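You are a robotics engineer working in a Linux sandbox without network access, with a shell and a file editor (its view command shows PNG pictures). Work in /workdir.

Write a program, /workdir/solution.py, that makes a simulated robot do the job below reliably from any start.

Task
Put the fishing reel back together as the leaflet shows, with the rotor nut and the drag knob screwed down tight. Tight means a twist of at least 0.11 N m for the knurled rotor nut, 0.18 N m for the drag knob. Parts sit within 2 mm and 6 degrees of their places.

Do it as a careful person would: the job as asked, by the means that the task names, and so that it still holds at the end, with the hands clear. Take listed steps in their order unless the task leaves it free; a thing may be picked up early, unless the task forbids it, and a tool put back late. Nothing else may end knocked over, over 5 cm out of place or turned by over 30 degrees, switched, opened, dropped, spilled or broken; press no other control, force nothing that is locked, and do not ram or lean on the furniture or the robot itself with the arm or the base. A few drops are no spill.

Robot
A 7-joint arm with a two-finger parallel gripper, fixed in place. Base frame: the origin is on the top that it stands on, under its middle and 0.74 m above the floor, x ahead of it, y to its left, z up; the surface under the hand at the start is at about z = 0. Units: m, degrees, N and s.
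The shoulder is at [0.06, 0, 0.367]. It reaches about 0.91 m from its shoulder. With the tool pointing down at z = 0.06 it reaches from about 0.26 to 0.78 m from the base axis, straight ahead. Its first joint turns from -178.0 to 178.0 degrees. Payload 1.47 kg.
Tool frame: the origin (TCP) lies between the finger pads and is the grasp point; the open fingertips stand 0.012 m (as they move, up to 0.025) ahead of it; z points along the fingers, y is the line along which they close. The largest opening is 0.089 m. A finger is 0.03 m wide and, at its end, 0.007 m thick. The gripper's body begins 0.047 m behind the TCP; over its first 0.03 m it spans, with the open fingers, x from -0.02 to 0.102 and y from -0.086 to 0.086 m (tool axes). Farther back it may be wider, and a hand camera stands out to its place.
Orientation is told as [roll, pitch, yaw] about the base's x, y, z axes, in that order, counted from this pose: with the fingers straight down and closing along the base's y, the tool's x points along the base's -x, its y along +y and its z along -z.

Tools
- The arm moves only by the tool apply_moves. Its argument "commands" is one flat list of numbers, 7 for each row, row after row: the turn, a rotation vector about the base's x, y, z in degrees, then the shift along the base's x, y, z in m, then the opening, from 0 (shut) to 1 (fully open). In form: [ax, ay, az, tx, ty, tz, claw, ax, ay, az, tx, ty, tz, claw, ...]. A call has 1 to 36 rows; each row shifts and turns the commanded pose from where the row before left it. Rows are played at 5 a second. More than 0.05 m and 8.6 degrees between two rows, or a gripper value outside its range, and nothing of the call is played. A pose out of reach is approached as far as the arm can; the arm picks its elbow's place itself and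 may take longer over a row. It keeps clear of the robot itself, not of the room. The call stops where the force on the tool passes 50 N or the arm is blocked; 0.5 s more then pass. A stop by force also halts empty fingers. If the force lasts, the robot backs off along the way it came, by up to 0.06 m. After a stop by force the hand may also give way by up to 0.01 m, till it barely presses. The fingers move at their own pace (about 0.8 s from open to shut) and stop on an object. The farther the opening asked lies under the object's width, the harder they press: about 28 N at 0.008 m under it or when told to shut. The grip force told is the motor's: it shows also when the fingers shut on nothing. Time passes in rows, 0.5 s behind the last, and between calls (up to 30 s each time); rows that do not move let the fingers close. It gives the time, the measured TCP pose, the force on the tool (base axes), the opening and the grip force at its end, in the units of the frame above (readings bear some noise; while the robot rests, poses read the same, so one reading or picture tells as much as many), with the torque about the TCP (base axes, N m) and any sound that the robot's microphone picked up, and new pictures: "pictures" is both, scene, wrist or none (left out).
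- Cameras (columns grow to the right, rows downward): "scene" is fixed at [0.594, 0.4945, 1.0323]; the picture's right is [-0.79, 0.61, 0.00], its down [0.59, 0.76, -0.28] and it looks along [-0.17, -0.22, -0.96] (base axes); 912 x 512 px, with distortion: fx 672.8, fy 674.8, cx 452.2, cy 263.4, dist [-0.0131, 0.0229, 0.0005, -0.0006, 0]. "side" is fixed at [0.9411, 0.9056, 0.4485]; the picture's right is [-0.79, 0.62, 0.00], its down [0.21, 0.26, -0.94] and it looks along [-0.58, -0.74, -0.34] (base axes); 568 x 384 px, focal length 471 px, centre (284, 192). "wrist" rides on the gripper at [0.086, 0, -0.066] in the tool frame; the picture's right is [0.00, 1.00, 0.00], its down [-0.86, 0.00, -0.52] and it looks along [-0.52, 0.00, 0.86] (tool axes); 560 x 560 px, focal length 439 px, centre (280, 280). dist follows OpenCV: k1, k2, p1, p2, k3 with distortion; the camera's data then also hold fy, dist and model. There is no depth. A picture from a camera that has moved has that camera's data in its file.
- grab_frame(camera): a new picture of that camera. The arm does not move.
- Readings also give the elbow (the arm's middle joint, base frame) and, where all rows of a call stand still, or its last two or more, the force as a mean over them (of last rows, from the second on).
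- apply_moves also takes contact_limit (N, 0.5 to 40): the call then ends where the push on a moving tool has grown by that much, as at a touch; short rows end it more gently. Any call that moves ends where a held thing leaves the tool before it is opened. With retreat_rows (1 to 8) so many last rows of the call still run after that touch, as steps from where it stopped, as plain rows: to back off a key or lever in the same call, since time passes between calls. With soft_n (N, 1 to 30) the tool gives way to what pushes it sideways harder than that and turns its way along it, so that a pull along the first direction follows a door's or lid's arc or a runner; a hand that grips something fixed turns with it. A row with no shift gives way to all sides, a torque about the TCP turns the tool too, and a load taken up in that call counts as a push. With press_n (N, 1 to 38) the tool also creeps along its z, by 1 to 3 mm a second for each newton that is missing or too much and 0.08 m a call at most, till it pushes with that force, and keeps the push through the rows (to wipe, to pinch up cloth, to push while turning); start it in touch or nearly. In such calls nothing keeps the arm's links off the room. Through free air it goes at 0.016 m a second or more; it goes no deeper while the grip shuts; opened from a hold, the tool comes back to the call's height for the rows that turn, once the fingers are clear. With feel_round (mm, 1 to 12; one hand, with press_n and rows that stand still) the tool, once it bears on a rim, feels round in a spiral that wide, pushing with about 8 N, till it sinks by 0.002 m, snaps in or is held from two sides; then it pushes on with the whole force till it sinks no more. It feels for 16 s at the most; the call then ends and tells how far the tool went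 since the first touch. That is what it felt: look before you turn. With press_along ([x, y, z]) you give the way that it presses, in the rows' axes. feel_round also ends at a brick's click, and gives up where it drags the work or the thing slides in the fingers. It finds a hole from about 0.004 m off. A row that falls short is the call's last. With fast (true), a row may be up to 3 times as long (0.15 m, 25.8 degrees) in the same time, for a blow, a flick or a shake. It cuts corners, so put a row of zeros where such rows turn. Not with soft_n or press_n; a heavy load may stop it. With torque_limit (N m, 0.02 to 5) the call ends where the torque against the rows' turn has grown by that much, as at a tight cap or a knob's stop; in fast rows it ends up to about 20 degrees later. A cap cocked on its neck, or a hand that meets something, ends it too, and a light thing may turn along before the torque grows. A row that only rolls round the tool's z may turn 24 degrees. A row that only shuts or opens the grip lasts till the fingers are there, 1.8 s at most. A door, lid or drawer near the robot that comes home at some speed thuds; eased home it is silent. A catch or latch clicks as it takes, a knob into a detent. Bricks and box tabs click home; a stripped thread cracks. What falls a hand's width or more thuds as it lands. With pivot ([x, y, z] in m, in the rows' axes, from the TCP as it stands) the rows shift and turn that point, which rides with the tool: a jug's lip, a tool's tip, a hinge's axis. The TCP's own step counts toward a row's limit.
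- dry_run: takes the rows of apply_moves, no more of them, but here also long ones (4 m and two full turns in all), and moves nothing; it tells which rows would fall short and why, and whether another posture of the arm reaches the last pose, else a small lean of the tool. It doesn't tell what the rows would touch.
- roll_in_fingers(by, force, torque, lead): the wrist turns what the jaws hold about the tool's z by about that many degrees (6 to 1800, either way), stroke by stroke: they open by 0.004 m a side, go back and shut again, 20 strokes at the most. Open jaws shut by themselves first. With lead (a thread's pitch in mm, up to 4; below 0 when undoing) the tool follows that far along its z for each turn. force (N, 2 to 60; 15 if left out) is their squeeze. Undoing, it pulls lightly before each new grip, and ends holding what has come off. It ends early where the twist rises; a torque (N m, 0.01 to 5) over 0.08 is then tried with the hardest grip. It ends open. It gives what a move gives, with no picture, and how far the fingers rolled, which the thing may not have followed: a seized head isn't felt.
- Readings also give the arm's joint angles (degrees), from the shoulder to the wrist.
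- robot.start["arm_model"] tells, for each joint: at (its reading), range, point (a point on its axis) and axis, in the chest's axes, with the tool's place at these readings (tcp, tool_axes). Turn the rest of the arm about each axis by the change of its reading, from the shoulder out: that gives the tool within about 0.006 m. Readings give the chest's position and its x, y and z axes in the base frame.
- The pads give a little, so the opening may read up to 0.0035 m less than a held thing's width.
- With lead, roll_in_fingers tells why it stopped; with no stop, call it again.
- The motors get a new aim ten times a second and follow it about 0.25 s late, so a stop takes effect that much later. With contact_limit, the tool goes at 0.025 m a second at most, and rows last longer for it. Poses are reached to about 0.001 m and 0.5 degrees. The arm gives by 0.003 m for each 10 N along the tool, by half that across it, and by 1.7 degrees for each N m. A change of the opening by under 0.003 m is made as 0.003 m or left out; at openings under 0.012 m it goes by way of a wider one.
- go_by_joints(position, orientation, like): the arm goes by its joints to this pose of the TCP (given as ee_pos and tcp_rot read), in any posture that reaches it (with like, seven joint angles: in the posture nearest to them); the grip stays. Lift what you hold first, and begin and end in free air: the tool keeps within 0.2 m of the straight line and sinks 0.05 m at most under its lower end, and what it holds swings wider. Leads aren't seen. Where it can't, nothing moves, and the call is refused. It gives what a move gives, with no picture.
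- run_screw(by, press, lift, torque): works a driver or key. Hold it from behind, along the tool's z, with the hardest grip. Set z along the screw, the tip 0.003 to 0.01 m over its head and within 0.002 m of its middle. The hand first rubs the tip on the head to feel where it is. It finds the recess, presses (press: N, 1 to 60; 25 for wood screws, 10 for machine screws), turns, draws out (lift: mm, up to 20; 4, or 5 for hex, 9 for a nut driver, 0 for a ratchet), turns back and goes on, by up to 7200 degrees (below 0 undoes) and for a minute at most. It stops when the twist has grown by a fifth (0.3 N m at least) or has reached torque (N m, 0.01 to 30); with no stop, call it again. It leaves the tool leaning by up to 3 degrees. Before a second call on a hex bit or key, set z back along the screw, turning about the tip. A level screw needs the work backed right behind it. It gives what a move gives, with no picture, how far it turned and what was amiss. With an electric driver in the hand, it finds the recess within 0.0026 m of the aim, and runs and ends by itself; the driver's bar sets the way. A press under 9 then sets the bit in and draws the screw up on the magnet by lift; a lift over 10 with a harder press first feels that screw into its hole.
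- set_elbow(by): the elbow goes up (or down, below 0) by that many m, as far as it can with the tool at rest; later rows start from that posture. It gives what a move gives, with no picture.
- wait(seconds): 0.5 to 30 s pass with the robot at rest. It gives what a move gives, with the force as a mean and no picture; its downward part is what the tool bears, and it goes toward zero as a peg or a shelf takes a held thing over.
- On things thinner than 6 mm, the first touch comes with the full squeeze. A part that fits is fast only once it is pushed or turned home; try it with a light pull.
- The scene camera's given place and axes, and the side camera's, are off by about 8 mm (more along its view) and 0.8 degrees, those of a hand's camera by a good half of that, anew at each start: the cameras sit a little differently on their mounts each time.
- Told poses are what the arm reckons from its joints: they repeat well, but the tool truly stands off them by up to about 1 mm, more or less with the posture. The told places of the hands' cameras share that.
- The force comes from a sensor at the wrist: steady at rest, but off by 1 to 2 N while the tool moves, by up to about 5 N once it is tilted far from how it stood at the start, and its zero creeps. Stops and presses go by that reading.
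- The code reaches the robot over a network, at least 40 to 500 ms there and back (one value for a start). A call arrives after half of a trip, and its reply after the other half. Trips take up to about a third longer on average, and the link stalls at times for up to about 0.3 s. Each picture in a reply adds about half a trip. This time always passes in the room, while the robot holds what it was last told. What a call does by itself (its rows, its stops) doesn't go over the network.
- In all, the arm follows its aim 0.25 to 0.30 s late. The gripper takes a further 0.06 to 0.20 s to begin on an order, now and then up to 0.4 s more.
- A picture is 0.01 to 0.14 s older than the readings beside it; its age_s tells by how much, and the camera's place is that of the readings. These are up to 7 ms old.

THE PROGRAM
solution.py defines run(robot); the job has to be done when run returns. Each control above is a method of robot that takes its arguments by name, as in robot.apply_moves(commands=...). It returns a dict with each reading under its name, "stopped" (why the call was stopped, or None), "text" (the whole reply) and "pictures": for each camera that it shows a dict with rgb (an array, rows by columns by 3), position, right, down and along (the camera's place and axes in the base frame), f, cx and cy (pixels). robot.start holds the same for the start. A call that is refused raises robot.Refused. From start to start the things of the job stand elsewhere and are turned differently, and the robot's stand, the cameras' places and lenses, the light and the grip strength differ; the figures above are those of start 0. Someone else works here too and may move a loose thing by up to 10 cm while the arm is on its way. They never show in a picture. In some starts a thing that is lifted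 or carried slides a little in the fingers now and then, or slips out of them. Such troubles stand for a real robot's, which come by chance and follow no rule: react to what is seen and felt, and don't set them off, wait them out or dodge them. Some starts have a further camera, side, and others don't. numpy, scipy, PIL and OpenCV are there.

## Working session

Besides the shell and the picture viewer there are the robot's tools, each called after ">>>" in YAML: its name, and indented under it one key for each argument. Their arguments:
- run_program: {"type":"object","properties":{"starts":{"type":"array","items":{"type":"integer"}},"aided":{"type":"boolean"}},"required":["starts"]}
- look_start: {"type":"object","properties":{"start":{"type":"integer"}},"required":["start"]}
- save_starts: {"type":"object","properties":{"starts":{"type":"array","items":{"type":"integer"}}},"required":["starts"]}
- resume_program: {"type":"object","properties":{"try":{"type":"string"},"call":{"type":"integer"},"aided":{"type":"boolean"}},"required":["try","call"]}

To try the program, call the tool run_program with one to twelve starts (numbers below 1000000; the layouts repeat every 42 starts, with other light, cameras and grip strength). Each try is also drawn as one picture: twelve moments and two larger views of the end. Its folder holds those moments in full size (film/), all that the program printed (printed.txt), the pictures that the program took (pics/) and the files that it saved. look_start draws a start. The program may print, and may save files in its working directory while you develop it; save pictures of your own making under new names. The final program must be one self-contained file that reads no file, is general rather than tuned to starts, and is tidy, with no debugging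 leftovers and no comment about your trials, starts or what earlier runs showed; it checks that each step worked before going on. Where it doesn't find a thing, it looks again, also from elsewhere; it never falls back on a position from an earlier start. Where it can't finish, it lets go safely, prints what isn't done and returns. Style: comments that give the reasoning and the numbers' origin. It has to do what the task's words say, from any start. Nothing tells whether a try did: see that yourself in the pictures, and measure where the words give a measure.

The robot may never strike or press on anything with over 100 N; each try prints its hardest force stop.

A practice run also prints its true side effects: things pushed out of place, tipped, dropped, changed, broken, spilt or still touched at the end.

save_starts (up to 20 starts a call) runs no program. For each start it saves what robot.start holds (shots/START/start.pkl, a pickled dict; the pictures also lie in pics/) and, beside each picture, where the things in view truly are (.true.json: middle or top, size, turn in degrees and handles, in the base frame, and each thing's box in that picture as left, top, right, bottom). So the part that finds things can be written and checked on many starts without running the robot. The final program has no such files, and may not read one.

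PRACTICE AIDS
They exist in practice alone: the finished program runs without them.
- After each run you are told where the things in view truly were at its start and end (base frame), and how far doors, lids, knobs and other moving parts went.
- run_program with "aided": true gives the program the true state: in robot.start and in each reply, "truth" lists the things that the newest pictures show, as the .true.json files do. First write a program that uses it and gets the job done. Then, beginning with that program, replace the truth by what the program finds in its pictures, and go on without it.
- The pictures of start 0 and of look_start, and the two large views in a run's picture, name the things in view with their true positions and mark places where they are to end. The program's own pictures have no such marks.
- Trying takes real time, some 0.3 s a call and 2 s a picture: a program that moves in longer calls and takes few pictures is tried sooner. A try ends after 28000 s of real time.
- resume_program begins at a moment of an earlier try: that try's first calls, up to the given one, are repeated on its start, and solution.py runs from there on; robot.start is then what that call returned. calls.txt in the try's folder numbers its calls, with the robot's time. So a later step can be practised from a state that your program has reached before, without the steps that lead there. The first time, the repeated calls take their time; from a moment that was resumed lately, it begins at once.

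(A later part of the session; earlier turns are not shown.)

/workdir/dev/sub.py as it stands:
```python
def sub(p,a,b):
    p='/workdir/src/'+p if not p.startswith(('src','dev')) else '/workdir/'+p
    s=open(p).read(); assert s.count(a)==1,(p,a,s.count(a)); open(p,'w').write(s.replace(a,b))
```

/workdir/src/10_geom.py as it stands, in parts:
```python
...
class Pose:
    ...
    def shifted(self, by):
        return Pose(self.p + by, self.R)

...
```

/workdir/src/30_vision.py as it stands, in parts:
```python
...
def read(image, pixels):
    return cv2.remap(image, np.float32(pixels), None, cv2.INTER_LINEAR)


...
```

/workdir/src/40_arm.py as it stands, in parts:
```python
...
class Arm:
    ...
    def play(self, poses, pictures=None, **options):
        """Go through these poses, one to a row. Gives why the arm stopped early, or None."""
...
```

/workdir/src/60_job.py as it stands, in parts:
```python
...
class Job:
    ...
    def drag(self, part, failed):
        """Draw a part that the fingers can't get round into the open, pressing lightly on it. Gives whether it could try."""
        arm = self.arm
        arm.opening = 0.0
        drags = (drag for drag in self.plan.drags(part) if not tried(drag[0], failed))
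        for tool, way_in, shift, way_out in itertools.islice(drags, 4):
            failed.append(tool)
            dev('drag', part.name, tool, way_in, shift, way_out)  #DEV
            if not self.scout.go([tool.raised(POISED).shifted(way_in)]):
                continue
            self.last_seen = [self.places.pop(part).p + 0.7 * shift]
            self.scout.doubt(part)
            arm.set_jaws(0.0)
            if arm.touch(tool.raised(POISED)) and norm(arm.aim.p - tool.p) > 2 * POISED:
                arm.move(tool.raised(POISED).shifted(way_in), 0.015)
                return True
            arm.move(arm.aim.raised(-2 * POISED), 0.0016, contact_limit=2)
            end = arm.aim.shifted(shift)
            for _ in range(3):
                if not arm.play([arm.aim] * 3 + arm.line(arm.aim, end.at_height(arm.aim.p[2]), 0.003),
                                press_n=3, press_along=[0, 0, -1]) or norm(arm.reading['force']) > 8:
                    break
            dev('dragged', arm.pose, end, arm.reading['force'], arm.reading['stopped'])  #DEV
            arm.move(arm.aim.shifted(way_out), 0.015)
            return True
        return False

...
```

```bash
cd /workdir && cat src/00_head.py src/40_arm.py; cat dev/hooks.py; cat dev/final.sh dev/mk.sh
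```

```text
"""Puts the fishing reel back together in the leaflet's order: rotor, rotor nut, click
gear, spool, fibre washer, steel washer, drag knob. Nut and knob are screwed down tight.

The reel is found with the hand camera, which is then trued up on it. Every thing has a
small solid model that serves to find it in pictures and to plan grasps and ways round it.
Each part is measured just before it is taken, seen again in the hand over the shaft, slid
on by feel, and looked at on its seat before the next one is begun. A part that has been
moved, or has slipped out, is sought and taken again, however it lies.

Lengths are in m unless said otherwise, angles in degrees.
"""


# ------------------------------------------------------------------ the arm and its hand

FULL = 0.0889                               # widest opening
DOWN = np.diag([-1.0, 1.0, -1.0])           # the tool's axes when it reads [0, 0, 0]
LENS = np.array([0.086, 0.0, -0.066])       # the hand camera's place and line of sight in the tool's frame
SIGHT = np.array([-0.517, 0.0, 0.856])


class Trouble(Exception):
    """A step didn't work out; the job looks again and may try once more."""


class Stuck(Trouble):
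    """A trouble that another try would not mend."""


def tool_at(p, yaw, lean=0.0):
    """The tool, pointing down. The camera looks toward the heading yaw, the fingers close
    across it, and lean tips them about their closing line toward the camera's side."""
    return Pose(p, about_z(yaw) @ about_y(lean) @ DOWN)


def yaw_of(tool):
    return heading(tool.R[:, 1]) - 90.0


def fingertip(opening):
    """How far the fingertips stand ahead of the TCP: they swing on 55 mm links, 12 mm ahead when open."""
    across = 0.035465 - (FULL - opening) / 2
    return np.sqrt(0.055 ** 2 - across ** 2) - 0.03004


@functools.lru_cache
def hand_balls(opening):
    """The hand as balls in the tool's frame: (centres, radii). The fingertips' corners are exact."""
    half, tip = opening / 2 / MM, fingertip(opening) / MM
    finger = [(x, half + y, tip, 0) for x in (-15.5, -8, 0, 8, 15.5) for y in (0, 7)]
    finger += [(x, half + 3.5, tip - z, 3.5) for x in (-12, -6, 0, 6, 12) for z in (4, 11, 18, 26, 35)]
    finger += [(x, half + 10, tip - z, 4) for x in (-5, 5) for z in (15, 23, 31, 39)]
    finger += [(0, half + y, tip - z, 10) for y, z in ((8, 46), (20, 58), (32, 74), (32, 88))]
    finger += [(0, 24, -75, 28), (0, 15, -105, 36), (0, 15, -135, 38), (0, 50, -165, 18)]       # the body
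    finger += [(x, y, -87, 5) for x in (-53, -43) for y in (4.5, 13.5)] + [(-46, 7, -104, 16)]   # the box on its back
    balls = np.array(finger + [(x, -y, z, r) for x, y, z, r in finger]
                     + [(0, 0, -170, 45), (0, 0, -205, 48), (90, 0, -75, 21), (72, 0, -92, 15), (54, 0, -108, 15)])
    return balls[:, :3] * MM, balls[:, 3] * MM


def finger_screen(opening):
    """The fingers as the hand camera sees them, a little too big."""
    half, tip = opening / 2 / MM, fingertip(opening) / MM
    return Model('fingers', 'black', (0, 0, -20), 110, 0, [
        Block(x, (side * (half + y0), side * (half + y1)), (tip - z0, tip - z1), 'black') for side in (-1, 1)
        for x, y0, y1, z0, z1 in (((-16.5, 16.5), -0.5, 9, 42, -1), ((-11, 11), 7, 16, 45, 8), ((-10, 10), 0, 45, 80, 38))])


class Arm:
    """Moves and readings. Rows are steps from the last commanded pose, so that pose (aim) is
    kept here; stepping from the measured one would add the joints' scatter each time."""

    def __init__(self, robot):
        self.robot, self.reading = robot, robot.start
        self.aim, self.opening = self.pose, FULL
        chain, chest = robot.start['arm_model'], np.array(robot.start['chest position'])
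        self.zero, self.limits = np.array(chain['at']), np.array(chain['range'])
        self.points, self.axes = np.array(chain['point']) + chest, np.array(chain['axis'])
        self.axes /= np.linalg.norm(self.axes, axis=1)[:, None]
        self.tool = Pose(chain['tcp'] + chest, Rotation.from_matrix(np.array(chain['tool_axes']).T).as_matrix())
        self.foot = self.points[0] * (1, 1, 0)

    @property
    def pose(self):
        R = Rotation.from_euler('xyz', self.reading['tcp_rot'], degrees=True).as_matrix()
        return Pose(self.reading['ee_pos'], R @ DOWN)

    @property
    def width(self):
        return self.reading['gripper_width']

    @property
    def joints(self):
        return np.array(self.reading['joint angles'])

    def easy_yaw(self, p):
        """The yaw at which the last joint stands in the middle of its range."""
        return heading(p - self.foot) + 180.0

    def twist(self, tool):
        return wrap(yaw_of(tool) - self.easy_yaw(tool.p))

    def in_reach(self, origin, axes):
        """A quick test before posture: the sixth joint, 0.247 m behind the TCP and 0.076 m
        to its side, has to come within 0.645 m of the shoulder."""
        to_wrist = origin - 0.247 * axes[:, 2] - self.points[1] * UP - self.foot
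        along = to_wrist @ axes[:, 2]
        return np.hypot(along, np.sqrt(to_wrist @ to_wrist - along ** 2) - 0.076) < 0.645

    def chain(self, joints):
        """The tool's pose, and a point on and the direction of each joint's axis."""
        link, points, axes = Pose(), [], []
        for point, axis, by in zip(self.points, self.axes, np.radians(joints - self.zero)):
            points.append(link.out(point))
            axes.append(link.R @ axis)
            R = turn(axis * by)
            link = link @ Pose(point - R @ point, R)
        return link @ self.tool, np.array(points), np.array(axes)

    def solve(self, tool, joints, free, spare):
        """Move the free joints by the least that brings the tool to a pose, as the robot itself does. None unless
        they keep spare degrees off their ends and off the full stretch, where the fourth stands at 23."""
        for _ in range(25):
            now, points, axes = self.chain(joints)
            miss = np.r_[tool.p - now.p, 0.3 * rotvec_of(tool.R @ now.R.T)]
            if norm(miss) < 0.3 * MM:
                inside = (joints > self.limits[:, 0] + spare).all() and (joints < self.limits[:, 1] - spare).all()
                return joints if inside and joints[3] > 29 + 2 * spare else None
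            slope = np.vstack([np.cross(axes, now.p - points).T, 0.3 * axes.T]) * free
            step = np.degrees(slope.T @ np.linalg.solve(slope @ slope.T + 1e-4 * np.eye(6), miss))
            joints = joints + step * min(1.0, 25 / np.abs(step).max())
        return None

    def posture(self, tool, spare=4):
        """Joint angles for a pose with the elbow up and the wrist well off a flip (the fifth at 90), or None."""
        guess = np.array([heading(tool.p - self.foot), 20, 0, 110, 0, 50, -self.twist(tool)])
        joints = self.solve(tool, guess, np.arange(7) != 2, spare)
        return joints if joints is not None and abs(joints[4]) < 80 - 3 * spare else None

    def link_balls(self, joints):
        """The forearm and the wrist as balls."""
        points = self.chain(joints)[1]
        return np.vstack([np.linspace(points[3], points[4], 7), points[6]]), np.array([0.075] * 6 + [0.06] * 2)

    def line(self, start, goal, step, turn_step=8.0, arc=False):
        """Poses on the way to goal, straight or else on an arc round the base. The tool's tilt, and its turn about
        itself, change evenly as seen from the arm's own plane: so the last joint goes the way round that it can."""
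        def attitude(tool):
            R = about_z(-self.easy_yaw(tool.p)) @ tool.R @ DOWN
            tilt = np.cross(UP, R[:, 2])
            tilt *= np.arctan2(norm(tilt), R[2, 2]) / (norm(tilt) + 1e-12)
            return np.r_[tilt, heading(turn(-tilt) @ R[:, 0])]

        def at(share):
            p = self.foot + about_z(share * sweep) @ ((1 - share) * (start.p - self.foot) + share * unswept)
            now = (1 - share) * first + share * last
            return Pose(p, about_z(self.easy_yaw(p)) @ turn(now[:3]) @ about_z(now[3]) @ DOWN)

        first, last = attitude(start), attitude(goal)
        sweep = (self.easy_yaw(goal.p) - self.easy_yaw(start.p)) * arc
        unswept, count = about_z(-sweep) @ (goal.p - self.foot), 1 + int(abs(last[3] - first[3]) // 90)
        while True:
            poses = [at(share) for share in np.linspace(0, 1, count + 1)]
            most = max(max(np.degrees(norm(rotvec_of(b.R @ a.R.T))) / turn_step, norm(b.p - a.p) / step)
                       for a, b in zip(poses, poses[1:]))
            if most <= 1:
                return poses[1:]
            count = max(count + 1, int(count * most))

    def play(self, poses, pictures=None, **options):
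        """Go through these poses, one to a row. Gives why the arm stopped early, or None."""
        for first in range(0, len(poses), 36):
            path, rows = [self.aim], []
            for pose in poses[first:first + 36]:
                # The robot rounds each row, so what is rounded off goes into the next one.
                spin = np.degrees(rotvec_of(pose.R @ path[-1].R.T)).round(2)
                shift = (pose.p - path[-1].p).round(4)
                rows.append([*spin, *shift, self.opening / FULL])
                path.append(Pose(path[-1].p + shift, turn(np.radians(spin)) @ path[-1].R))
            if pictures and first + 36 >= len(poses):
                options['pictures'] = pictures
            self.reading = self.robot.apply_moves(commands=[float(x) for row in rows for x in row], **options)
            now, stopped = self.pose, self.reading['stopped']
            self.aim = self.reached(path, now) if stopped else path[-1]
            if norm(now.p - self.aim.p) > 3 * MM or norm(rotvec_of(now.R @ self.aim.R.T)) > 0.04:
                self.aim = now
                return stopped or 'the arm fell short'
            if stopped:
                return stopped
        return None

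    @staticmethod
    def reached(path, now):
        """The point of a path where a stopped call has left the commanded pose: the one nearest to the tool."""
        def step(a, b):
            return np.r_[b.p - a.p, 0.1 * rotvec_of(b.R @ a.R.T)]

        spots = []
        for a, b in zip(path, path[1:]):
            way = step(a, b)
            way *= np.clip(step(a, now) @ way / (way @ way + 1e-12), 0, 1)
            spots.append(Pose(a.p + way[:3], turn(10 * way[3:]) @ a.R))
        return min(spots, key=lambda spot: norm(step(spot, now)))

    @staticmethod
    def must(stopped):
        """For moves that nothing should stop."""
        if stopped:
            raise Trouble(stopped)

    def move(self, goal, step=0.03, **options):
        return self.play(self.line(self.aim, goal, step), **options)

    def touch(self, goal, limit=3):
        """Move to a pose, or until the tool meets something. The last 8 mm, where that is
        expected, go at 0.008 m/s, since a hard thing met any faster gives a sharp knock."""
        way = goal.p - self.aim.p
        near = goal.shifted(-way * min(1.0, 8 * MM / (norm(way) + 1e-9)))
        return self.play(self.line(self.aim, near, 0.005) + self.line(near, goal, 0.00165), contact_limit=limit)

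    def set_jaws(self, opening):
        self.opening = float(np.clip(opening, 0.0, FULL))
        return self.play([self.aim] * 2)

    def swing(self, goal):
        """Go to a pose by the joints, into the posture with the elbow up. An elbow that stands
        far out to the side comes up in stages, else the hand would dip on the way."""
        start, end, origin = self.joints, self.posture(goal), self.pose.p
        count = 0 if end is None else 1 + int(abs(start[2]) // 40)
        for stage in range(1, count + 1):
            like = start + (end - start) * stage / count
            via = goal
            if stage < count:
                via = tool_at(origin + (goal.p - origin) * stage / count, yaw_of(self.chain(like)[0]))
            angles = Rotation.from_matrix(via.R @ DOWN).as_euler('xyz', degrees=True)
            try:
                self.reading = self.robot.go_by_joints(position=via.p.tolist(), orientation=angles.tolist(),
                                                       like=like.tolist())
            except self.robot.Refused:
                continue
        self.aim = goal if norm(self.pose.p - goal.p) < 3 * MM else self.pose


import pickle, time, traceback
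_D = dict(lines=[], views=[], job=None, t0=time.time())
def _f(x):
    if isinstance(x, Pose):
        t = f' tilt {x.tilt:.1f}' if 0.05 < x.tilt < 90 else (f' lean {180 - x.tilt:.1f}' if x.tilt >= 90 else '')
        return '<%.1f %.1f %.1f y%.1f%s>' % (*(x.p * 1000), yaw_of(x) if x.tilt >= 90 else x.yaw, t)
    if isinstance(x, (float, np.floating)): return f'{x:.4g}'
    if isinstance(x, (np.ndarray, list, tuple)): return '[' + ' '.join(_f(y) for y in x) + ']'
    if isinstance(x, str): return x[:140]
    return str(x)
def dev(*a):
    _D['lines'].append('%6.1f ' % _D['job'].arm.reading['time_s'] + ' '.join(_f(x) for x in a))
def dev_begin(job):
    _D['job'] = job; play = job.arm.play
    def guarded(*a, **k):
        if job.arm.reading['time_s'] > 2600 or time.time() - _D["t0"] > 4500: raise RuntimeError('watchdog')
        r = play(*a, **k)
        t = job.arm.reading['text']
        for l in t.split('\n'):
            if 'sound' in l.lower() or 'heard' in l.lower(): dev('SOUND', l)
        return r
    job.arm.play = guarded
def dev_view(scout, view):
    arm = scout.arm; P = lambda p: (p.p, p.R)
    _D['views'].append(dict(told=P(view.told), mount=P(scout.mount), tool=P(arm.pose), width=arm.width, t=arm.reading['time_s'],
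                            places={m.name: P(p) for m, p in scout.places.items()}, truth=arm.reading.get('truth'), held=_D['job'].held and P(_D['job'].held)))
    dev('LOOK', len(_D['views']) - 1, arm.pose, np.round(arm.reading['joint angles']))
def dev_end():
    dev('END real', time.time() - _D['t0'], 'cpu', time.process_time())
    open('log.txt', 'w').write('\n'.join(_D['lines']) + '\n' + traceback.format_exc())
    pickle.dump(_D['views'], open('views.pkl', 'wb'))
def dev_offset(): return np.zeros(3)
def dev_text(arm): _D['lines'].append('   TEXT ' + arm.reading['text'][:600].replace('\n', ' | '))
cd /workdir; cat src/*.py | grep -v '#DEV' > solution.py; python3 -m pyflakes solution.py 2>/dev/null; python3 -c "import ast;ast.parse(open('solution.py').read())"; wc -l solution.py; grep -n -i -e 'dev' solution.py
cd /workdir; cat src/*.py $@ > solution.py; python3 -m pyflakes solution.py 2>/dev/null; python3 -c "import ast;ast.parse(open('solution.py').read())"; wc -l solution.py
```

```bash
cd /workdir && cat src/55_scout.py
```

```text
# ------------------------------------------------------------------ keeping track of the things

SURE = 0.65         # least merit of a thing seen in one picture
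LIKELY = 0.55       # and of one seen from two sides


class Scout:
    """Looks at the bench and keeps places, the poses of the things on it, up to date."""

    def __init__(self, arm):
        self.arm, self.mount = arm, Pose()
        self.places = {STAND: Pose()}
        self.plan = Planner(arm, self.places)
        self.standing = [REST, SPOOL, ROTOR, KNOB, GEAR, NUT, FIBRE, STEEL]     # those taken to be loose and upright
        self.spots = []                                                         # bare places on the bench

    def look(self):
        arm = self.arm
        arm.play([arm.aim], pictures='wrist')
        view = View(arm.reading['pictures']['wrist'], self.mount, [(finger_screen(arm.width), arm.pose)])
        dev_view(self, view)  #DEV
        return view

    def go(self, goals, load=None):
        """Move through free air to the first of some poses to which there is a way. Gives that pose, or None."""
        if load is None and (np.abs(self.arm.joints[[2, 4]]) > (35, 70)).any():
            self.straighten()
        for goal in itertools.islice(goals, 4):
            path = self.plan.route(goal, 0.02 if load else 0.035, load)
            if path is not None:
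                self.arm.must(self.arm.play(path))
                return goal
        return None

    def peer(self, tools):
        """A picture from the first of some poses to which there is a way; None if the arm doesn't get there."""
        try:
            return self.look() if self.go(tools) else None
        except Trouble:
            self.straighten()
            return None

    def straighten(self):
        """The arm picks its elbow's place itself, and that drifts. High over the bench,
        bring it back to the posture that the plans reckon with."""
        arm = self.arm
        high = self.plan.easier(arm.aim).at_height(0.32)
        arm.play(self.plan.route(high, 0.035) or arm.line(arm.aim, arm.aim.at_height(0.32), 0.03))
        arm.swing(high)
        dev('straightened', arm.pose, np.round(arm.reading['joint angles']))  #DEV

    def bearings(self):
        """Headings at which to look for the reel: where the scene camera points, then where
        it seems to show the reel, then to both sides, though not so far as to come near the wall."""
        scene, foot = View(self.arm.robot.start['pictures']['scene']), self.arm.foot
        centre = scene.on_level(scene.c, 0)
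        yield heading(centre - foot)
        yield from (heading(pose.p - foot) for score, pose in search(scene, REEL, centre, 0.5, []) if score > 0.5)
        yield from (heading(centre - foot) + side for side in (-20, 20))

    def survey(self):
        """Find the reel, true the hand camera up on it, and note what else those pictures show."""
        arm, best = self.arm, 0.0
        for ahead in self.bearings():
            # Leaning by 30 degrees, the camera looks straight down on 0.6 m of the bench.
            arm.swing(tool_at(arm.foot + about_z(ahead) @ (0.45, 0, 0.4), ahead + 180, 30))
            view = self.look()
            for score, pose in search(view, REEL, view.on_level(view.c, 0), 0.35, [], most=8):
                if score > best:
                    best, reel, wide = score, pose, view
            dev('reel', best)  #DEV
            if best > 0.7:
                break
        if best < 0.5:
            raise Stuck('the reel is not to be seen')
        views = self.calibrate(reel)
        for view in [wide] + views:
            view.remount(self.mount)
        self.places[LEAFLET] = find_leaflet([wide] + views[:3], self.places[REEL])
        self.notice(views[:3] + [wide])
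        for far, side in itertools.product((0.36, 0.42, 0.48, 0.54, 0.6), range(-90, 91, 6)):
            spot = arm.foot + about_z(side) @ (far, 0, 0)
            pixels = wide.project(spot + np.c_[square_grid(0.06, 7), np.zeros(49)])
            if wide.inside(pixels).all() and wide.tint('green', pixels[None]).mean() > 0.7 and self.in_the_open(spot):
                self.spots.append(spot)
        dev('spots', len(self.spots))  #DEV

    def calibrate(self, reel):
        """The camera's told place is some 5 mm and half a degree off. Six pictures of the reel, from
        all round and from two distances, give that error and the shaft's place to about 0.2 mm."""
        arm, views, starts = self.arm, [], []
        for near, twist in ((0, 0), (0, -120), (0, 120), (1, 100), (1, 0), (1, -100)):
            tool = tool_at(reel.p + UP * (TIP + 0.025), arm.easy_yaw(reel.p) + twist)
            if not near:
                tool = tool.shifted(reel.out((-0.02, 0, 0.07)) - tool.out(LENS + 0.28 * SIGHT))
            arm.move(tool, 0.04)
            views.append(self.look())
            pose = best_match(views[-1], REEL, reel, [], 0.015, swing=8)[1]
            pose = snap(views[-1], REEL, pose, [], 7, np.arange(-4, 4.1))[1]
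            starts.append(fit(views[-1:], REEL, pose, [], (5, 5, 4, 0.5, 0.5, 3))[0])
            reel = upright(np.mean([start.p for start in starts], 0) * (1, 1, 0), starts[0].yaw)
        play = (10, 10, 0.5, 0, 0, 5)
        fits = [fit(views, REEL, reel, [], play, starts=starts, mount=self.mount)]
        for by in (0, -4, -8, 4):
            # Shifted (mm) and tipped so that the plate stays put in the pictures, the camera may fit the shaft better.
            reel, mount = fits[0][0], fits[0][2] @ Pose((0, by * MM, 0), turn([by * MM / 0.29, 0, 0]))
            for _ in range(2):
                reel, share, mount = fit(views, REEL, reel, [], play, mount=mount)
            fits.append((reel, share, mount))
        reel, share, self.mount = max(fits, key=lambda found: found[1])
        dev('calibrated', reel, share, self.mount)  #DEV
        if share < 0.6:
            raise Trouble('the reel does not look as expected')
        self.places[REEL] = reel
        return views

    def in_the_open(self, point):
        """Whether a point is before the arm, neither under its stand or the leaflet nor at the back of the bench."""
        local, out = self.places[LEAFLET].into(point), point - self.arm.foot
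        covered = np.isfinite(first_hit([(STAND, self.places[STAND])], point + UP, -UP[None])[0][0])
        return (norm(out) < 0.95 and abs(heading(out)) < 115 and not covered
                and (local[0] > -0.015 if abs(local[1]) < 0.21 else self.places[REEL].into(point)[0] > -0.25))

    def shows(self, view, model, pose):
        """Whether a thing at this pose would be well in the picture."""
        middle = pose.out(model.middle)
        points = middle + 0.6 * model.radius * CROSS
        far = np.linalg.norm(points - view.camera.p, axis=1)
        hidden = first_hit(self.plan.around(model, FIBRE, STEEL) + view.screens, view.camera.p,
                           (points - view.camera.p) / far[:, None])[0] < far - model.radius
        return view.inside(view.project(points), 8).all() and hidden.sum() <= 1

    def guesses(self, view, model, fallen=False):
        """Where a picture may show a missing thing, best first. A washer that
        hasn't fallen is sought on the rest alone, since a grey one is much like the gear."""
        centre, around = view.on_level(view.c, 0), self.plan.around(model)
        if fallen or model not in (FIBRE, STEEL):
            found = search(view, model, centre, min(0.7, 0.9 * norm(centre - view.camera.p)), around, 6, fallen)
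        else:
            found = [match(view, model, self.places[REST] @ rib, around, 0.005) for rib in RIBS if REST in self.places]
        poses = []
        for score, pose in sorted(found, key=lambda m: -m[0]):
            middle = pose.out(model.middle)
            if (score > 0.3 and gap(around, middle + 0.4 * model.radius * CROSS) > 0 and self.in_the_open(middle)
                    and all(norm(middle - other.out(model.middle)) > 0.015 for other in poses)):
                poses.append(pose)
        return poses[:3]

    def notice(self, views):
        """Measure the standing things that these pictures should show, forget those that have gone, and
        look for all that are missing."""
        for model in self.standing:
            pose, around = self.places.get(model), self.plan.around(model)
            found = [measure(view, model, pose, around, 0.012) for view in views
                     if pose is not None and self.shows(view, model, pose)]
            if pose is not None and not found:
                continue
            if max([sure for sure, _ in found], default=0) < SURE:
                self.places.pop(model, None)
                found = [measure(view, model, guess, around, 0.005) for view in views for guess in self.guesses(view, model)]
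            sure, pose = max(found, key=lambda m: m[0], default=(0.0, None))
            if sure >= SURE:
                self.places[model] = pose
            dev('notice', model.name, sure, pose)  #DEV

    def doubt(self, part):
        """From now on a part may lie any way up, and one picture no longer settles where."""
        if part in self.standing:
            self.standing.remove(part)

    def examine(self, part, point):
        """Look at a point from two sides, and note how the part lies if it is there."""
        views, around = [], self.plan.around(part)
        for _ in range(2):
            # Lines of sight 30 degrees apart fix the height about as well as the place.
            tools = (tool for tool in self.plan.lookouts(point, 0.21)
                     if all(tool.R @ SIGHT @ view.camera.R[:, 2] < 0.87 for view in views))
            view = self.peer(tools)
            if view:
                views.append(view)
                found = search(view, part, point, 0.05, around, 2, fallen=True)
                if len(views) == 1 and (not found or found[0][0] < 0.3):
                    return
                if len(views) == 1:
                    point, guesses = found[0][1].out(part.middle), []
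                guesses += [pose for _, pose in found[:4]]
        if views:
            sure, pose = max((locate(views, part, guess, around) for guess in guesses), key=lambda m: m[0])
            dev('examined', part.name, len(views), sure, pose, pose.out(part.middle) * 1000)  #DEV
            if sure >= (LIKELY if len(views) > 1 else SURE):
                self.places[part] = pose.raised(max(0.0, -pose.out(part.corners)[:, 2].min()))
                self.doubt(part)

    def leads(self, part, near):
        """Where to look for a missing part, and from how far: near where it was last, where
        the scene camera suggests it, round the reel, and last all along the bench."""
        arm, reel = self.arm, self.places[REEL]
        yield from ((point, 0.32) for point in near)
        for turn_no in range(2):
            scene = View(arm.robot.grab_frame(camera='scene')['pictures']['scene'])
            if part in (FIBRE, STEEL) and REST not in self.places:
                yield from ((pose.p, 0.25) for pose in self.guesses(scene, REST))
            yield from ((pose.p, 0.25) for pose in self.guesses(scene, part, part not in self.standing or turn_no))
            if turn_no == 0:
                yield from ((reel.out(point), 0.32) for point in ((0, 0.1, 0), (0, -0.1, 0), (0.15, 0, 0)))
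        along = [reel.out((x, y, 0)) for y in (0.3, -0.3, 0.55, -0.55) for x in (-0.1, 0.15)]
        yield from ((point, 0.36) for point in along if self.in_the_open(point))

    def hunt(self, part, near=()):
        """Find a missing part, however it lies."""
        examined = []
        for point, far in self.leads(part, near):
            dev('hunt', part.name, point * 1000, far)  #DEV
            view = self.peer(self.plan.lookouts(point, far))
            if view is None:
                continue
            self.notice([view])
            for guess in () if part in self.places else self.guesses(view, part, fallen=True):
                middle = guess.out(part.middle)
                if part not in self.places and all(norm(middle - other) > 0.03 for other in examined):
                    examined.append(middle)
                    self.examine(part, middle)
            if part in self.places:
                return
        raise Stuck(f'the {part.name} is not to be seen')

    def height_on_shaft(self, view, part, expected, yaw):
        """Where on the shaft a picture shows a part: (merit, pose). In doubt, the expected height wins."""
        reel, around, found = self.places[REEL], self.plan.around(part), []
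        turns = np.arange(-90, 90, 4) if part is KNOB else np.arange(-16, 17, 2) if part.period else (0,)
        for z in np.arange(expected, TIP + 3 * MM, 4 * MM):
            pose = upright(reel.p + UP * z, yaw)
            pose = upright(pose.p, snap(view, part, pose, around, 2, turns)[1].yaw)
            pose, share, _ = fit([view], part, pose, around, (0.3, 0.3, 1.5, 0, 0, 4 * bool(part.period)))
            found.append((merit([view], part, pose, around, share) - 0.05 * (z > expected), pose))
        sure, pose = max(found, key=lambda m: m[0])
        dev('on shaft', part.name, np.round([m for m, _ in found[:5]], 2), evidence(view, part, pose, around), sure, pose)  #DEV
        return sure + 0.2 * evidence(view, part, pose, around), pose

    def on_shaft(self, part, expected, yaw):
        """A part's pose on the shaft, or None if it isn't there. Whatever is not as
        expected is looked at again from other sides before it is believed."""
        found = []
        tools = self.plan.lookouts(self.places[REEL].p + UP * (expected + part.corners[:, 2].max()), 0.19)
        while len(found) < 3 and (not found or self.go(itertools.islice(tools, 1, None))):
            found.append(self.height_on_shaft(self.look(), part, expected, yaw))
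            if found[-1][0] >= LIKELY and abs(found[-1][1].p[2] - expected) < 2 * MM:
                return found[-1][1]
        sure, pose = max(found, key=lambda m: m[0])
        return pose if sure >= LIKELY else None
```

```bash
cd /workdir && cat > /tmp/e.py <<'EOF'
exec(open('dev/sub.py').read())
sub('60_job.py', """            end = arm.aim.shifted(shift)
            for _ in range(3):
""", """            arm.play([arm.aim] * 10, press_n=3, press_along=[0, 0, -1])     # so light a touch may be felt in free air
            end = arm.aim.shifted(shift)
            for _ in range(3):
""")
EOF
python3 /tmp/e.py && sh dev/mk.sh dev/hooks.py
```

```text
1927 solution.py
```

>>> run_program:
  starts: [178,183,185,186,187,188,189,190,191,192,193,195]

```text
start 178: the program ran to its end; ended at 760 s after 334 calls; force stops 0; side effects: none; picture: runs/039_start178/film.png
truly, at the start (base frame, m): reel rotor middle [0.235, 0.15, 0.021], turned -84.0 degrees; click gear middle [0.106, 0.466, 0.004], turned 11.0 degrees; reel spool middle [0.025, 0.417, 0.023], turned 131.0 degrees; fiber drag washer middle [0.094, 0.344, 0.02], turned 121.0 degrees; steel drag washer middle [0.121, 0.299, 0.02], turned 121.0 degrees; knurled rotor nut middle [0.058, 0.651, 0.006], turned 40.0 degrees; drag knob middle [0.154, 0.637, 0.011], turned 152.0 degrees; leaflet middle [-0.179, 0.538, 0.133], turned 98.0 degrees; washer rest middle [0.108, 0.322, 0.009], turned 121.0 degrees
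truly, at the end (base frame, m): reel rotor middle [0.078, 0.559, 0.113], turned 102.0 degrees; click gear middle [0.07, 0.557, 0.12], turned -166.0 degrees; reel spool middle [0.07, 0.557, 0.124], turned -79.0 degrees; fiber drag washer middle [0.07, 0.557, 0.136], turned -56.0 degrees; steel drag washer middle [0.07, 0.557, 0.139], turned -49.0 degrees; knurled rotor nut middle [0.07, 0.557, 0.11], turned 82.0 degrees; drag knob middle [0.07, 0.557, 0.152], turned -18.0 degrees; leaflet middle [-0.179, 0.538, 0.133], turned 98.0 degrees; washer rest middle [0.108, 0.322, 0.009], turned 121.0 degrees

start 183: the program ran to its end; ended at 666 s after 299 calls; force stops 0; side effects: none; picture: runs/039_start183/film.png
truly, at the start (base frame, m): reel rotor middle [0.284, -0.631, 0.021], turned 121.0 degrees; click gear middle [0.14, -0.371, 0.004], turned -165.0 degrees; reel spool middle [0.224, -0.265, 0.023], turned 107.0 degrees; fiber drag washer middle [0.194, -0.7, 0.02], turned 113.0 degrees; steel drag washer middle [0.214, -0.748, 0.02], turned 113.0 degrees; knurled rotor nut middle [0.185, -0.365, 0.006], turned 114.0 degrees; drag knob middle [0.365, -0.34, 0.011], turned -67.0 degrees; leaflet middle [-0.023, -0.479, 0.133], turned 108.0 degrees
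truly, at the end (base frame, m): reel rotor middle [0.244, -0.464, 0.113], turned 105.0 degrees; click gear middle [0.235, -0.466, 0.12], turned -15.0 degrees; reel spool middle [0.236, -0.466, 0.124], turned -110.0 degrees; fiber drag washer middle [0.235, -0.466, 0.136], turned -30.0 degrees; steel drag washer middle [0.236, -0.466, 0.139], turned -28.0 degrees; knurled rotor nut middle [0.236, -0.466, 0.11], turned 127.0 degrees; drag knob middle [0.236, -0.466, 0.152], turned 104.0 degrees; leaflet middle [-0.023, -0.479, 0.133], turned 108.0 degrees; washer rest middle [0.204, -0.723, 0.009], turned 113.0 degrees

start 185: the program ran to its end; ended at 985 s after 354 calls; force stops 0; side effects: none; picture: runs/039_start185/film.png
truly, at the start (base frame, m): reel rotor middle [0.337, 0.043, 0.021], turned 106.0 degrees; click gear middle [0.733, 0.104, 0.004], turned 134.0 degrees; reel spool middle [0.386, 0.223, 0.023], turned 134.0 degrees; fiber drag washer middle [0.714, 0.271, 0.02], turned 172.0 degrees; steel drag washer middle [0.765, 0.264, 0.02], turned 172.0 degrees; knurled rotor nut middle [0.593, 0.202, 0.006], turned -17.0 degrees; drag knob middle [0.264, -0.091, 0.011], turned 0.0 degrees; leaflet middle [0.647, -0.179, 0.133], turned -153.0 degrees
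truly, at the end (base frame, m): reel rotor middle [0.478, 0.084, 0.113], turned -170.0 degrees; click gear middle [0.48, 0.076, 0.12], turned -72.0 degrees; reel spool middle [0.479, 0.076, 0.124], turned -80.0 degrees; fiber drag washer middle [0.48, 0.076, 0.136], turned -76.0 degrees; steel drag washer middle [0.48, 0.076, 0.139], turned -53.0 degrees; knurled rotor nut middle [0.479, 0.076, 0.11], turned -12.0 degrees; drag knob middle [0.479, 0.076, 0.152], turned -116.0 degrees; leaflet middle [0.647, -0.179, 0.133], turned -153.0 degrees; washer rest middle [0.73, 0.267, 0.009], turned 170.0 degrees
Trying again: stopped in row 6: the held thing left the tool; the commanded pose is now the measured one.
Trying again: the fingers missed the steel washer.

start 186: the program ran to its end; ended at 760 s after 297 calls; force stops 0; side effects: none; picture: runs/039_start186/film.png
truly, at the start (base frame, m): reel rotor middle [0.574, -0.139, 0.021], turned -43.0 degrees; click gear middle [0.737, 0.066, 0.004], turned 23.0 degrees; reel spool middle [0.622, -0.047, 0.023], turned -180.0 degrees; fiber drag washer middle [0.746, -0.114, 0.02], turned 176.0 degrees; steel drag washer middle [0.797, -0.117, 0.02], turned 176.0 degrees; knurled rotor nut middle [0.298, 0.034, 0.006], turned -118.0 degrees; drag knob middle [0.386, 0.072, 0.011], turned -169.0 degrees
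truly, at the end (base frame, m): reel rotor middle [0.454, -0.057, 0.113], turned 167.0 degrees; click gear middle [0.451, -0.065, 0.12], turned 168.0 degrees; reel spool middle [0.451, -0.064, 0.124], turned -37.0 degrees; fiber drag washer middle [0.452, -0.065, 0.136], turned 29.0 degrees; steel drag washer middle [0.452, -0.065, 0.139], turned 34.0 degrees; knurled rotor nut middle [0.452, -0.065, 0.11], turned -146.0 degrees; drag knob middle [0.452, -0.065, 0.152], turned 2.0 degrees; leaflet middle [0.514, -0.312, 0.133], turned 168.0 degrees; washer rest middle [0.771, -0.115, 0.009], turned 176.0 degrees

start 187: the program ran to its end; ended at 698 s after 314 calls; force stops 0; side effects: none; picture: runs/039_start187/film.png
truly, at the start (base frame, m): reel rotor middle [0.482, -0.47, 0.021], turned 168.0 degrees; click gear middle [0.186, -0.497, 0.004], turned -10.0 degrees; reel spool middle [0.237, -0.446, 0.023], turned 145.0 degrees; fiber drag washer middle [0.125, -0.306, 0.02], turned -33.0 degrees; steel drag washer middle [0.082, -0.278, 0.02], turned -33.0 degrees; knurled rotor nut middle [0.123, -0.412, 0.006], turned 57.0 degrees; drag knob middle [0.575, -0.541, 0.011], turned -140.0 degrees; leaflet middle [0.566, -0.233, 0.133], turned -32.0 degrees
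truly, at the end (base frame, m): reel rotor middle [0.33, -0.409, 0.113], turned -42.0 degrees; click gear middle [0.335, -0.402, 0.12], turned 167.0 degrees; reel spool middle [0.335, -0.402, 0.124], turned -9.0 degrees; fiber drag washer middle [0.335, -0.402, 0.136], turned 163.0 degrees; steel drag washer middle [0.335, -0.402, 0.139], turned -173.0 degrees; knurled rotor nut middle [0.335, -0.402, 0.11], turned 74.0 degrees; drag knob middle [0.335, -0.402, 0.152], turned 49.0 degrees; leaflet middle [0.566, -0.233, 0.133], turned -32.0 degrees; washer rest middle [0.104, -0.292, 0.009], turned -33.0 degrees
Trying again: stopped in row 5: the held thing left the tool; the commanded pose is now the measured one.

start 188: the program ran to its end; ended at 626 s after 292 calls; force stops 0; side effects: none; picture: runs/039_start188/film.png
truly, at the start (base frame, m): reel rotor middle [0.412, -0.273, 0.021], turned 45.0 degrees; click gear middle [0.407, -0.118, 0.004], turned -25.0 degrees; reel spool middle [0.614, -0.235, 0.023], turned -8.0 degrees; fiber drag washer middle [0.344, -0.122, 0.02], turned 17.0 degrees; steel drag washer middle [0.295, -0.136, 0.02], turned 17.0 degrees; knurled rotor nut middle [0.406, -0.069, 0.006], turned -145.0 degrees; drag knob middle [0.799, -0.148, 0.011], turned 84.0 degrees; washer rest middle [0.32, -0.129, 0.009], turned 17.0 degrees
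truly, at the end (base frame, m): reel rotor middle [0.518, -0.133, 0.113], turned 8.0 degrees; click gear middle [0.517, -0.125, 0.12], turned 162.0 degrees; reel spool middle [0.517, -0.124, 0.124], turned 160.0 degrees; fiber drag washer middle [0.517, -0.124, 0.136], turned -157.0 degrees; steel drag washer middle [0.517, -0.125, 0.139], turned -164.0 degrees; knurled rotor nut middle [0.517, -0.125, 0.11], turned -106.0 degrees; drag knob middle [0.517, -0.125, 0.152], turned -96.0 degrees; leaflet middle [0.565, 0.143, 0.133], turned 8.0 degrees; washer rest middle [0.32, -0.129, 0.009], turned 17.0 degrees

start 189: the program ran to its end; ended at 713 s after 304 calls; force stops 0; side effects: none; picture: runs/039_start189/film.png
truly, at the start (base frame, m): reel rotor middle [0.357, 0.422, 0.021], turned -119.0 degrees; click gear middle [0.223, 0.388, 0.004], turned 84.0 degrees; reel spool middle [0.228, 0.748, 0.023], turned -68.0 degrees; fiber drag washer middle [0.254, 0.275, 0.02], turned 61.0 degrees; steel drag washer middle [0.229, 0.229, 0.02], turned 61.0 degrees; knurled rotor nut middle [0.116, 0.62, 0.006], turned 30.0 degrees; drag knob middle [0.311, 0.542, 0.011], turned -50.0 degrees; washer rest middle [0.241, 0.252, 0.009], turned 61.0 degrees
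truly, at the end (base frame, m): reel rotor middle [0.219, 0.514, 0.113], turned 86.0 degrees; reel spool middle [0.211, 0.514, 0.124], turned 82.0 degrees; fiber drag washer middle [0.211, 0.514, 0.136], turned -61.0 degrees; steel drag washer middle [0.211, 0.514, 0.139], turned -58.0 degrees; knurled rotor nut middle [0.211, 0.514, 0.11], turned 3.0 degrees; drag knob middle [0.211, 0.514, 0.152], turned 146.0 degrees; leaflet middle [-0.068, 0.585, 0.133], turned 96.0 degrees; washer rest middle [0.241, 0.252, 0.009], turned 61.0 degrees
Trying again: the fingers missed the click gear.

start 190: the program ran to its end; ended at 617 s after 301 calls; force stops 0; side effects: none; picture: runs/039_start190/film.png
truly, at the start (base frame, m): reel rotor middle [0.312, 0.564, 0.021], turned -177.0 degrees; click gear middle [0.352, 0.266, 0.004], turned -140.0 degrees; reel spool middle [0.365, 0.151, 0.023], turned 128.0 degrees; fiber drag washer middle [0.5, 0.543, 0.02], turned -154.0 degrees; steel drag washer middle [0.547, 0.566, 0.02], turned -154.0 degrees; knurled rotor nut middle [0.189, 0.126, 0.006], turned 112.0 degrees; drag knob middle [0.252, 0.163, 0.011], turned -108.0 degrees
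truly, at the end (base frame, m): reel rotor middle [0.356, 0.376, 0.113], turned -124.0 degrees; click gear middle [0.363, 0.372, 0.12], turned 77.0 degrees; reel spool middle [0.363, 0.372, 0.124], turned -47.0 degrees; fiber drag washer middle [0.363, 0.372, 0.136], turned -33.0 degrees; steel drag washer middle [0.364, 0.372, 0.139], turned -31.0 degrees; knurled rotor nut middle [0.363, 0.372, 0.11], turned 124.0 degrees; drag knob middle [0.363, 0.372, 0.152], turned 103.0 degrees; leaflet middle [0.664, 0.291, 0.133], turned -115.0 degrees; washer rest middle [0.524, 0.555, 0.009], turned -154.0 degrees

start 191: the program ran to its end; ended at 670 s after 307 calls; force stops 0; side effects: none; picture: runs/039_start191/film.png
truly, at the start (base frame, m): reel rotor middle [0.759, -0.025, 0.021], turned 59.0 degrees; click gear middle [0.454, -0.019, 0.004], turned -47.0 degrees; reel spool middle [0.715, 0.096, 0.023], turned -98.0 degrees; fiber drag washer middle [0.35, -0.078, 0.02], turned 40.0 degrees; steel drag washer middle [0.31, -0.111, 0.02], turned 40.0 degrees; knurled rotor nut middle [0.45, 0.035, 0.006], turned -41.0 degrees; drag knob middle [0.789, -0.125, 0.011], turned 131.0 degrees; leaflet middle [0.519, 0.261, 0.133], turned 3.0 degrees
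truly, at the end (base frame, m): reel rotor middle [0.553, -0.037, 0.113], turned 15.0 degrees; click gear middle [0.551, -0.029, 0.12], turned 139.0 degrees; reel spool middle [0.551, -0.03, 0.124], turned 45.0 degrees; fiber drag washer middle [0.55, -0.029, 0.136], turned -134.0 degrees; steel drag washer middle [0.55, -0.029, 0.139], turned -142.0 degrees; knurled rotor nut middle [0.551, -0.029, 0.11], turned 32.0 degrees; drag knob middle [0.551, -0.029, 0.152], turned -32.0 degrees; leaflet middle [0.519, 0.261, 0.133], turned 3.0 degrees; washer rest middle [0.33, -0.095, 0.009], turned 40.0 degrees
Trying again: the fingers missed the click gear.

start 192: the program ran to its end; ended at 608 s after 289 calls; force stops 0; side effects: none; picture: runs/039_start192/film.png
truly, at the start (base frame, m): reel rotor middle [0.816, 0.032, 0.021], turned 43.0 degrees; click gear middle [0.459, 0.022, 0.004], turned -94.0 degrees; reel spool middle [0.26, 0.065, 0.023], turned -48.0 degrees; fiber drag washer middle [0.69, -0.134, 0.02], turned -158.0 degrees; steel drag washer middle [0.738, -0.114, 0.02], turned -158.0 degrees; knurled rotor nut middle [0.386, 0.036, 0.006], turned 107.0 degrees; drag knob middle [0.245, -0.052, 0.011], turned -175.0 degrees
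truly, at the end (base frame, m): reel rotor middle [0.455, -0.074, 0.113], turned 176.0 degrees; click gear middle [0.455, -0.081, 0.12], turned 47.0 degrees; reel spool middle [0.455, -0.081, 0.124], turned 90.0 degrees; fiber drag washer middle [0.455, -0.081, 0.136], turned 29.0 degrees; steel drag washer middle [0.455, -0.082, 0.139], turned 24.0 degrees; knurled rotor nut middle [0.455, -0.082, 0.11], turned 95.0 degrees; drag knob middle [0.455, -0.082, 0.152], turned 27.0 degrees; leaflet middle [0.358, -0.365, 0.133], turned 166.0 degrees; washer rest middle [0.714, -0.124, 0.009], turned -158.0 degrees

start 193: the program ran to its end; ended at 604 s after 293 calls; force stops 0; side effects: none; picture: runs/039_start193/film.png
truly, at the start (base frame, m): reel rotor middle [0.49, -0.242, 0.021], turned 99.0 degrees; click gear middle [0.423, -0.04, 0.004], turned -170.0 degrees; reel spool middle [0.598, -0.173, 0.023], turned 38.0 degrees; fiber drag washer middle [0.27, -0.139, 0.02], turned 36.0 degrees; steel drag washer middle [0.228, -0.17, 0.02], turned 36.0 degrees; knurled rotor nut middle [0.414, -0.157, 0.006], turned 132.0 degrees; drag knob middle [0.54, 0.094, 0.011], turned 62.0 degrees; washer rest middle [0.249, -0.154, 0.009], turned 36.0 degrees
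truly, at the end (base frame, m): reel rotor middle [0.531, -0.077, 0.113], turned 13.0 degrees; click gear middle [0.528, -0.07, 0.12], turned 50.0 degrees; reel spool middle [0.528, -0.069, 0.124], turned -145.0 degrees; fiber drag washer middle [0.528, -0.069, 0.136], turned -132.0 degrees; steel drag washer middle [0.528, -0.07, 0.139], turned -139.0 degrees; knurled rotor nut middle [0.529, -0.069, 0.11], turned 155.0 degrees; drag knob middle [0.529, -0.069, 0.152], turned -136.0 degrees; leaflet middle [0.576, 0.275, 0.133], turned 14.0 degrees; washer rest middle [0.249, -0.154, 0.009], turned 36.0 degrees

start 195: the program ran to its end; ended at 799 s after 352 calls; force stops 0; side effects: none; picture: runs/039_start195/film.png
truly, at the start (base frame, m): reel rotor middle [0.352, 0.017, 0.021], turned 54.0 degrees; click gear middle [0.554, -0.209, 0.004], turned -6.0 degrees; reel spool middle [0.523, -0.118, 0.023], turned -33.0 degrees; fiber drag washer middle [0.602, -0.333, 0.02], turned 126.0 degrees; steel drag washer middle [0.633, -0.375, 0.02], turned 126.0 degrees; knurled rotor nut middle [0.32, -0.301, 0.006], turned 70.0 degrees; drag knob middle [0.272, 0.136, 0.011], turned -39.0 degrees
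truly, at the end (base frame, m): reel rotor middle [0.375, -0.121, 0.113], turned 137.0 degrees; click gear middle [0.369, -0.128, 0.12], turned 154.0 degrees; reel spool middle [0.369, -0.127, 0.124], turned 114.0 degrees; fiber drag washer middle [0.369, -0.127, 0.136], turned -117.0 degrees; steel drag washer middle [0.369, -0.128, 0.139], turned -121.0 degrees; knurled rotor nut middle [0.369, -0.127, 0.11], turned 86.0 degrees; drag knob middle [0.369, -0.127, 0.152], turned 16.0 degrees; leaflet middle [0.201, -0.399, 0.133], turned 131.0 degrees; washer rest middle [0.617, -0.354, 0.009], turned 126.0 degrees
Trying again: stopped in row 15: the held thing left the tool; the commanded pose is now the measured one.
Trying again: stopped in row 6: the held thing left the tool; the commanded pose is now the measured one.
```

```bash
cd /workdir; for d in runs/039_*; do echo "== $d"; grep -e ' held ' -e calibrated -e TROUBLE -e SOUND $d/log.txt | cut -c1-170; done; cat dev/sum.sh dev/log.sh
```

```text
== runs/039_start178
  34.3 calibrated <70.1 557.6 0.0 y12.2> 0.9336 <0.7 3.0 5.4 y0.3 tilt 0.4>
 319.4 held rotor nut 0.175 0.1038
 753.5 held drag knob 0.65 0.1398
== runs/039_start183
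  35.0 calibrated <234.8 -466.2 -0.2 y14.2> 0.8598 <-4.9 3.1 -8.2 y0.5 tilt 0.5>
 247.3 held rotor nut 0.2557 0.1038
 659.4 held drag knob 0.8771 0.1397
== runs/039_start185
  39.6 calibrated <478.8 75.7 -0.0 y101.1> 0.8809 <0.2 2.1 -4.1 y0.4 tilt 0.5>
 118.1 !!! TROUBLE stopped in row 6: the held thing left the tool; the commanded pose is now the measured one <593.5 201.0 78.3 y-165.0 lean 0.1> 0.0083
   TEXT time_s: 118.1 | ee_pos: [0.5935, 0.201, 0.0783] | tcp_rot: [0.0, -0.1, -165.0] | force: [-0.2, -0.1, 0.0] | torque: [0.01, -0.01, 0.0] | gripper_width: 0.0083 | g
 312.4 held rotor nut 0.23 0.1039
 447.0 !!! TROUBLE the fingers missed the steel washer <763.3 257.9 43.5 y-111.6 lean 16.1> 0.0135
 977.3 held drag knob 0.7315 0.1398
== runs/039_start186
  38.3 calibrated <451.8 -64.9 -0.1 y76.7> 0.89 <4.2 -0.9 -2.3 y-0.2 tilt 0.1>
 275.3 held rotor nut 0.1857 0.1037
 752.1 held drag knob 0.73 0.1397
== runs/039_start187
  33.4 calibrated <336.3 -402.4 0.1 y-132.0> 0.9003 <3.2 -1.6 5.3 y-0.3 tilt 0.5>
  69.5 !!! TROUBLE stopped in row 5: the held thing left the tool; the commanded pose is now the measured one <457.3 -467.2 92.3 y-257.1 lean 0.1> 0.0699
   TEXT time_s: 69.5 | ee_pos: [0.4573, -0.4672, 0.0923] | tcp_rot: [-0.1, -0.1, 102.9] | force: [0.0, 0.1, -0.4] | torque: [-0.02, -0.02, 0.0] | gripper_width: 0.0699 | 
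 296.4 held rotor nut 0.2043 0.104
 691.2 held drag knob 0.8746 0.1399
== runs/039_start188
  33.7 calibrated <517.1 -124.2 -0.1 y-81.5> 0.8712 <0.1 3.3 -3.7 y0.0 tilt 0.2>
 228.1 held rotor nut 0.2071 0.1038
 620.2 held drag knob 0.8577 0.1397
== runs/039_start189
  36.7 calibrated <209.7 514.7 -0.0 y-3.9> 0.9626 <-0.8 -2.6 0.4 y0.2 tilt 0.3>
 249.1 held rotor nut 0.1929 0.1039
 268.5 !!! TROUBLE the fingers missed the click gear <222.2 388.6 25.7 y-119.7 lean 0.1> 0.0085
 705.6 held drag knob 0.7354 0.1398
== runs/039_start190
  31.0 calibrated <363.9 371.3 0.0 y146.6> 0.9343 <-0.5 -3.2 1.2 y0.5 tilt 0.3>
 228.4 held rotor nut 0.1829 0.104
 610.9 held drag knob 0.8031 0.1399
== runs/039_start191
  33.1 calibrated <550.8 -29.6 -0.1 y-75.2> 0.8518 <1.5 -0.7 -7.7 y0.4 tilt 0.7>
 230.6 held rotor nut 0.24 0.1039
 246.9 !!! TROUBLE the fingers missed the click gear <454.2 -19.8 26.7 y-224.5 lean 0.1> 0.008
 663.5 held drag knob 0.8492 0.1398
== runs/039_start192
  31.1 calibrated <454.7 -81.7 0.0 y86.3> 0.9035 <5.5 0.5 2.3 y0.0 tilt 0.3>
 230.7 held rotor nut 0.2271 0.1039
 602.3 held drag knob 0.7792 0.1398
== runs/039_start193
  31.7 calibrated <528.4 -69.8 -0.1 y-76.9> 0.9071 <-1.7 -1.1 -11.3 y0.5 tilt 0.5>
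 218.1 held rotor nut 0.1943 0.1038
 598.5 held drag knob 0.7238 0.1397
== runs/039_start195
  30.7 calibrated <368.9 -127.2 0.0 y47.6> 0.9307 <1.7 -2.4 3.7 y-0.1 tilt 0.3>
 210.2 held rotor nut 0.2143 0.1039
 355.4 !!! TROUBLE stopped in row 15: the held thing left the tool; the commanded pose is now the measured one <346.7 39.0 80.6 y-172.0 lean 0.2> 0.029
   TEXT time_s: 355.4 | ee_pos: [0.3467, 0.039, 0.0806] | tcp_rot: [-0.1, -0.2, -172.0] | force: [0.3, 0.0, -0.1] | torque: [-0.01, 0.05, 0.0] | gripper_width: 0.029 | gr
 472.9 !!! TROUBLE stopped in row 6: the held thing left the tool; the commanded pose is now the measured one <511.8 -301.4 80.5 y-215.2 lean 0.1> 0.0287
   TEXT time_s: 472.9 | ee_pos: [0.5118, -0.3014, 0.0805] | tcp_rot: [-0.1, -0.1, 144.8] | force: [-0.1, -0.3, -0.4] | torque: [0.05, -0.01, 0.0] | gripper_width: 0.0287 
 793.6 held drag knob 0.8223 0.1399
# troubles only
for d in "$@"; do echo "## $(basename $d) $(grep END $d/log.txt | cut -c1-40) looks $(grep -c LOOK $d/log.txt)"; grep -e '!!!' -e ' hunt ' -e examined -e ' felt ' -e 'set down' -e Error -e 'plan washer rest' $d/log.txt | cut -c1-150 | head -${N:-12}; done
# short log of runs
for d in "$@"; do echo "#### $d"; grep -v -e '  measure ' -e LOOK -e ' notice ' -e creep -e ' stroke ' -e ' turned ' -e ' gripped ' $d/log.txt | sed 's/stopped in row [0-9]*: the force on the tool changed by as much as was asked; the commanded pos\?/TOUCH/; s/; the commanded pose.*measured one\?//' | cut -c1-${W:-170}; done
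```

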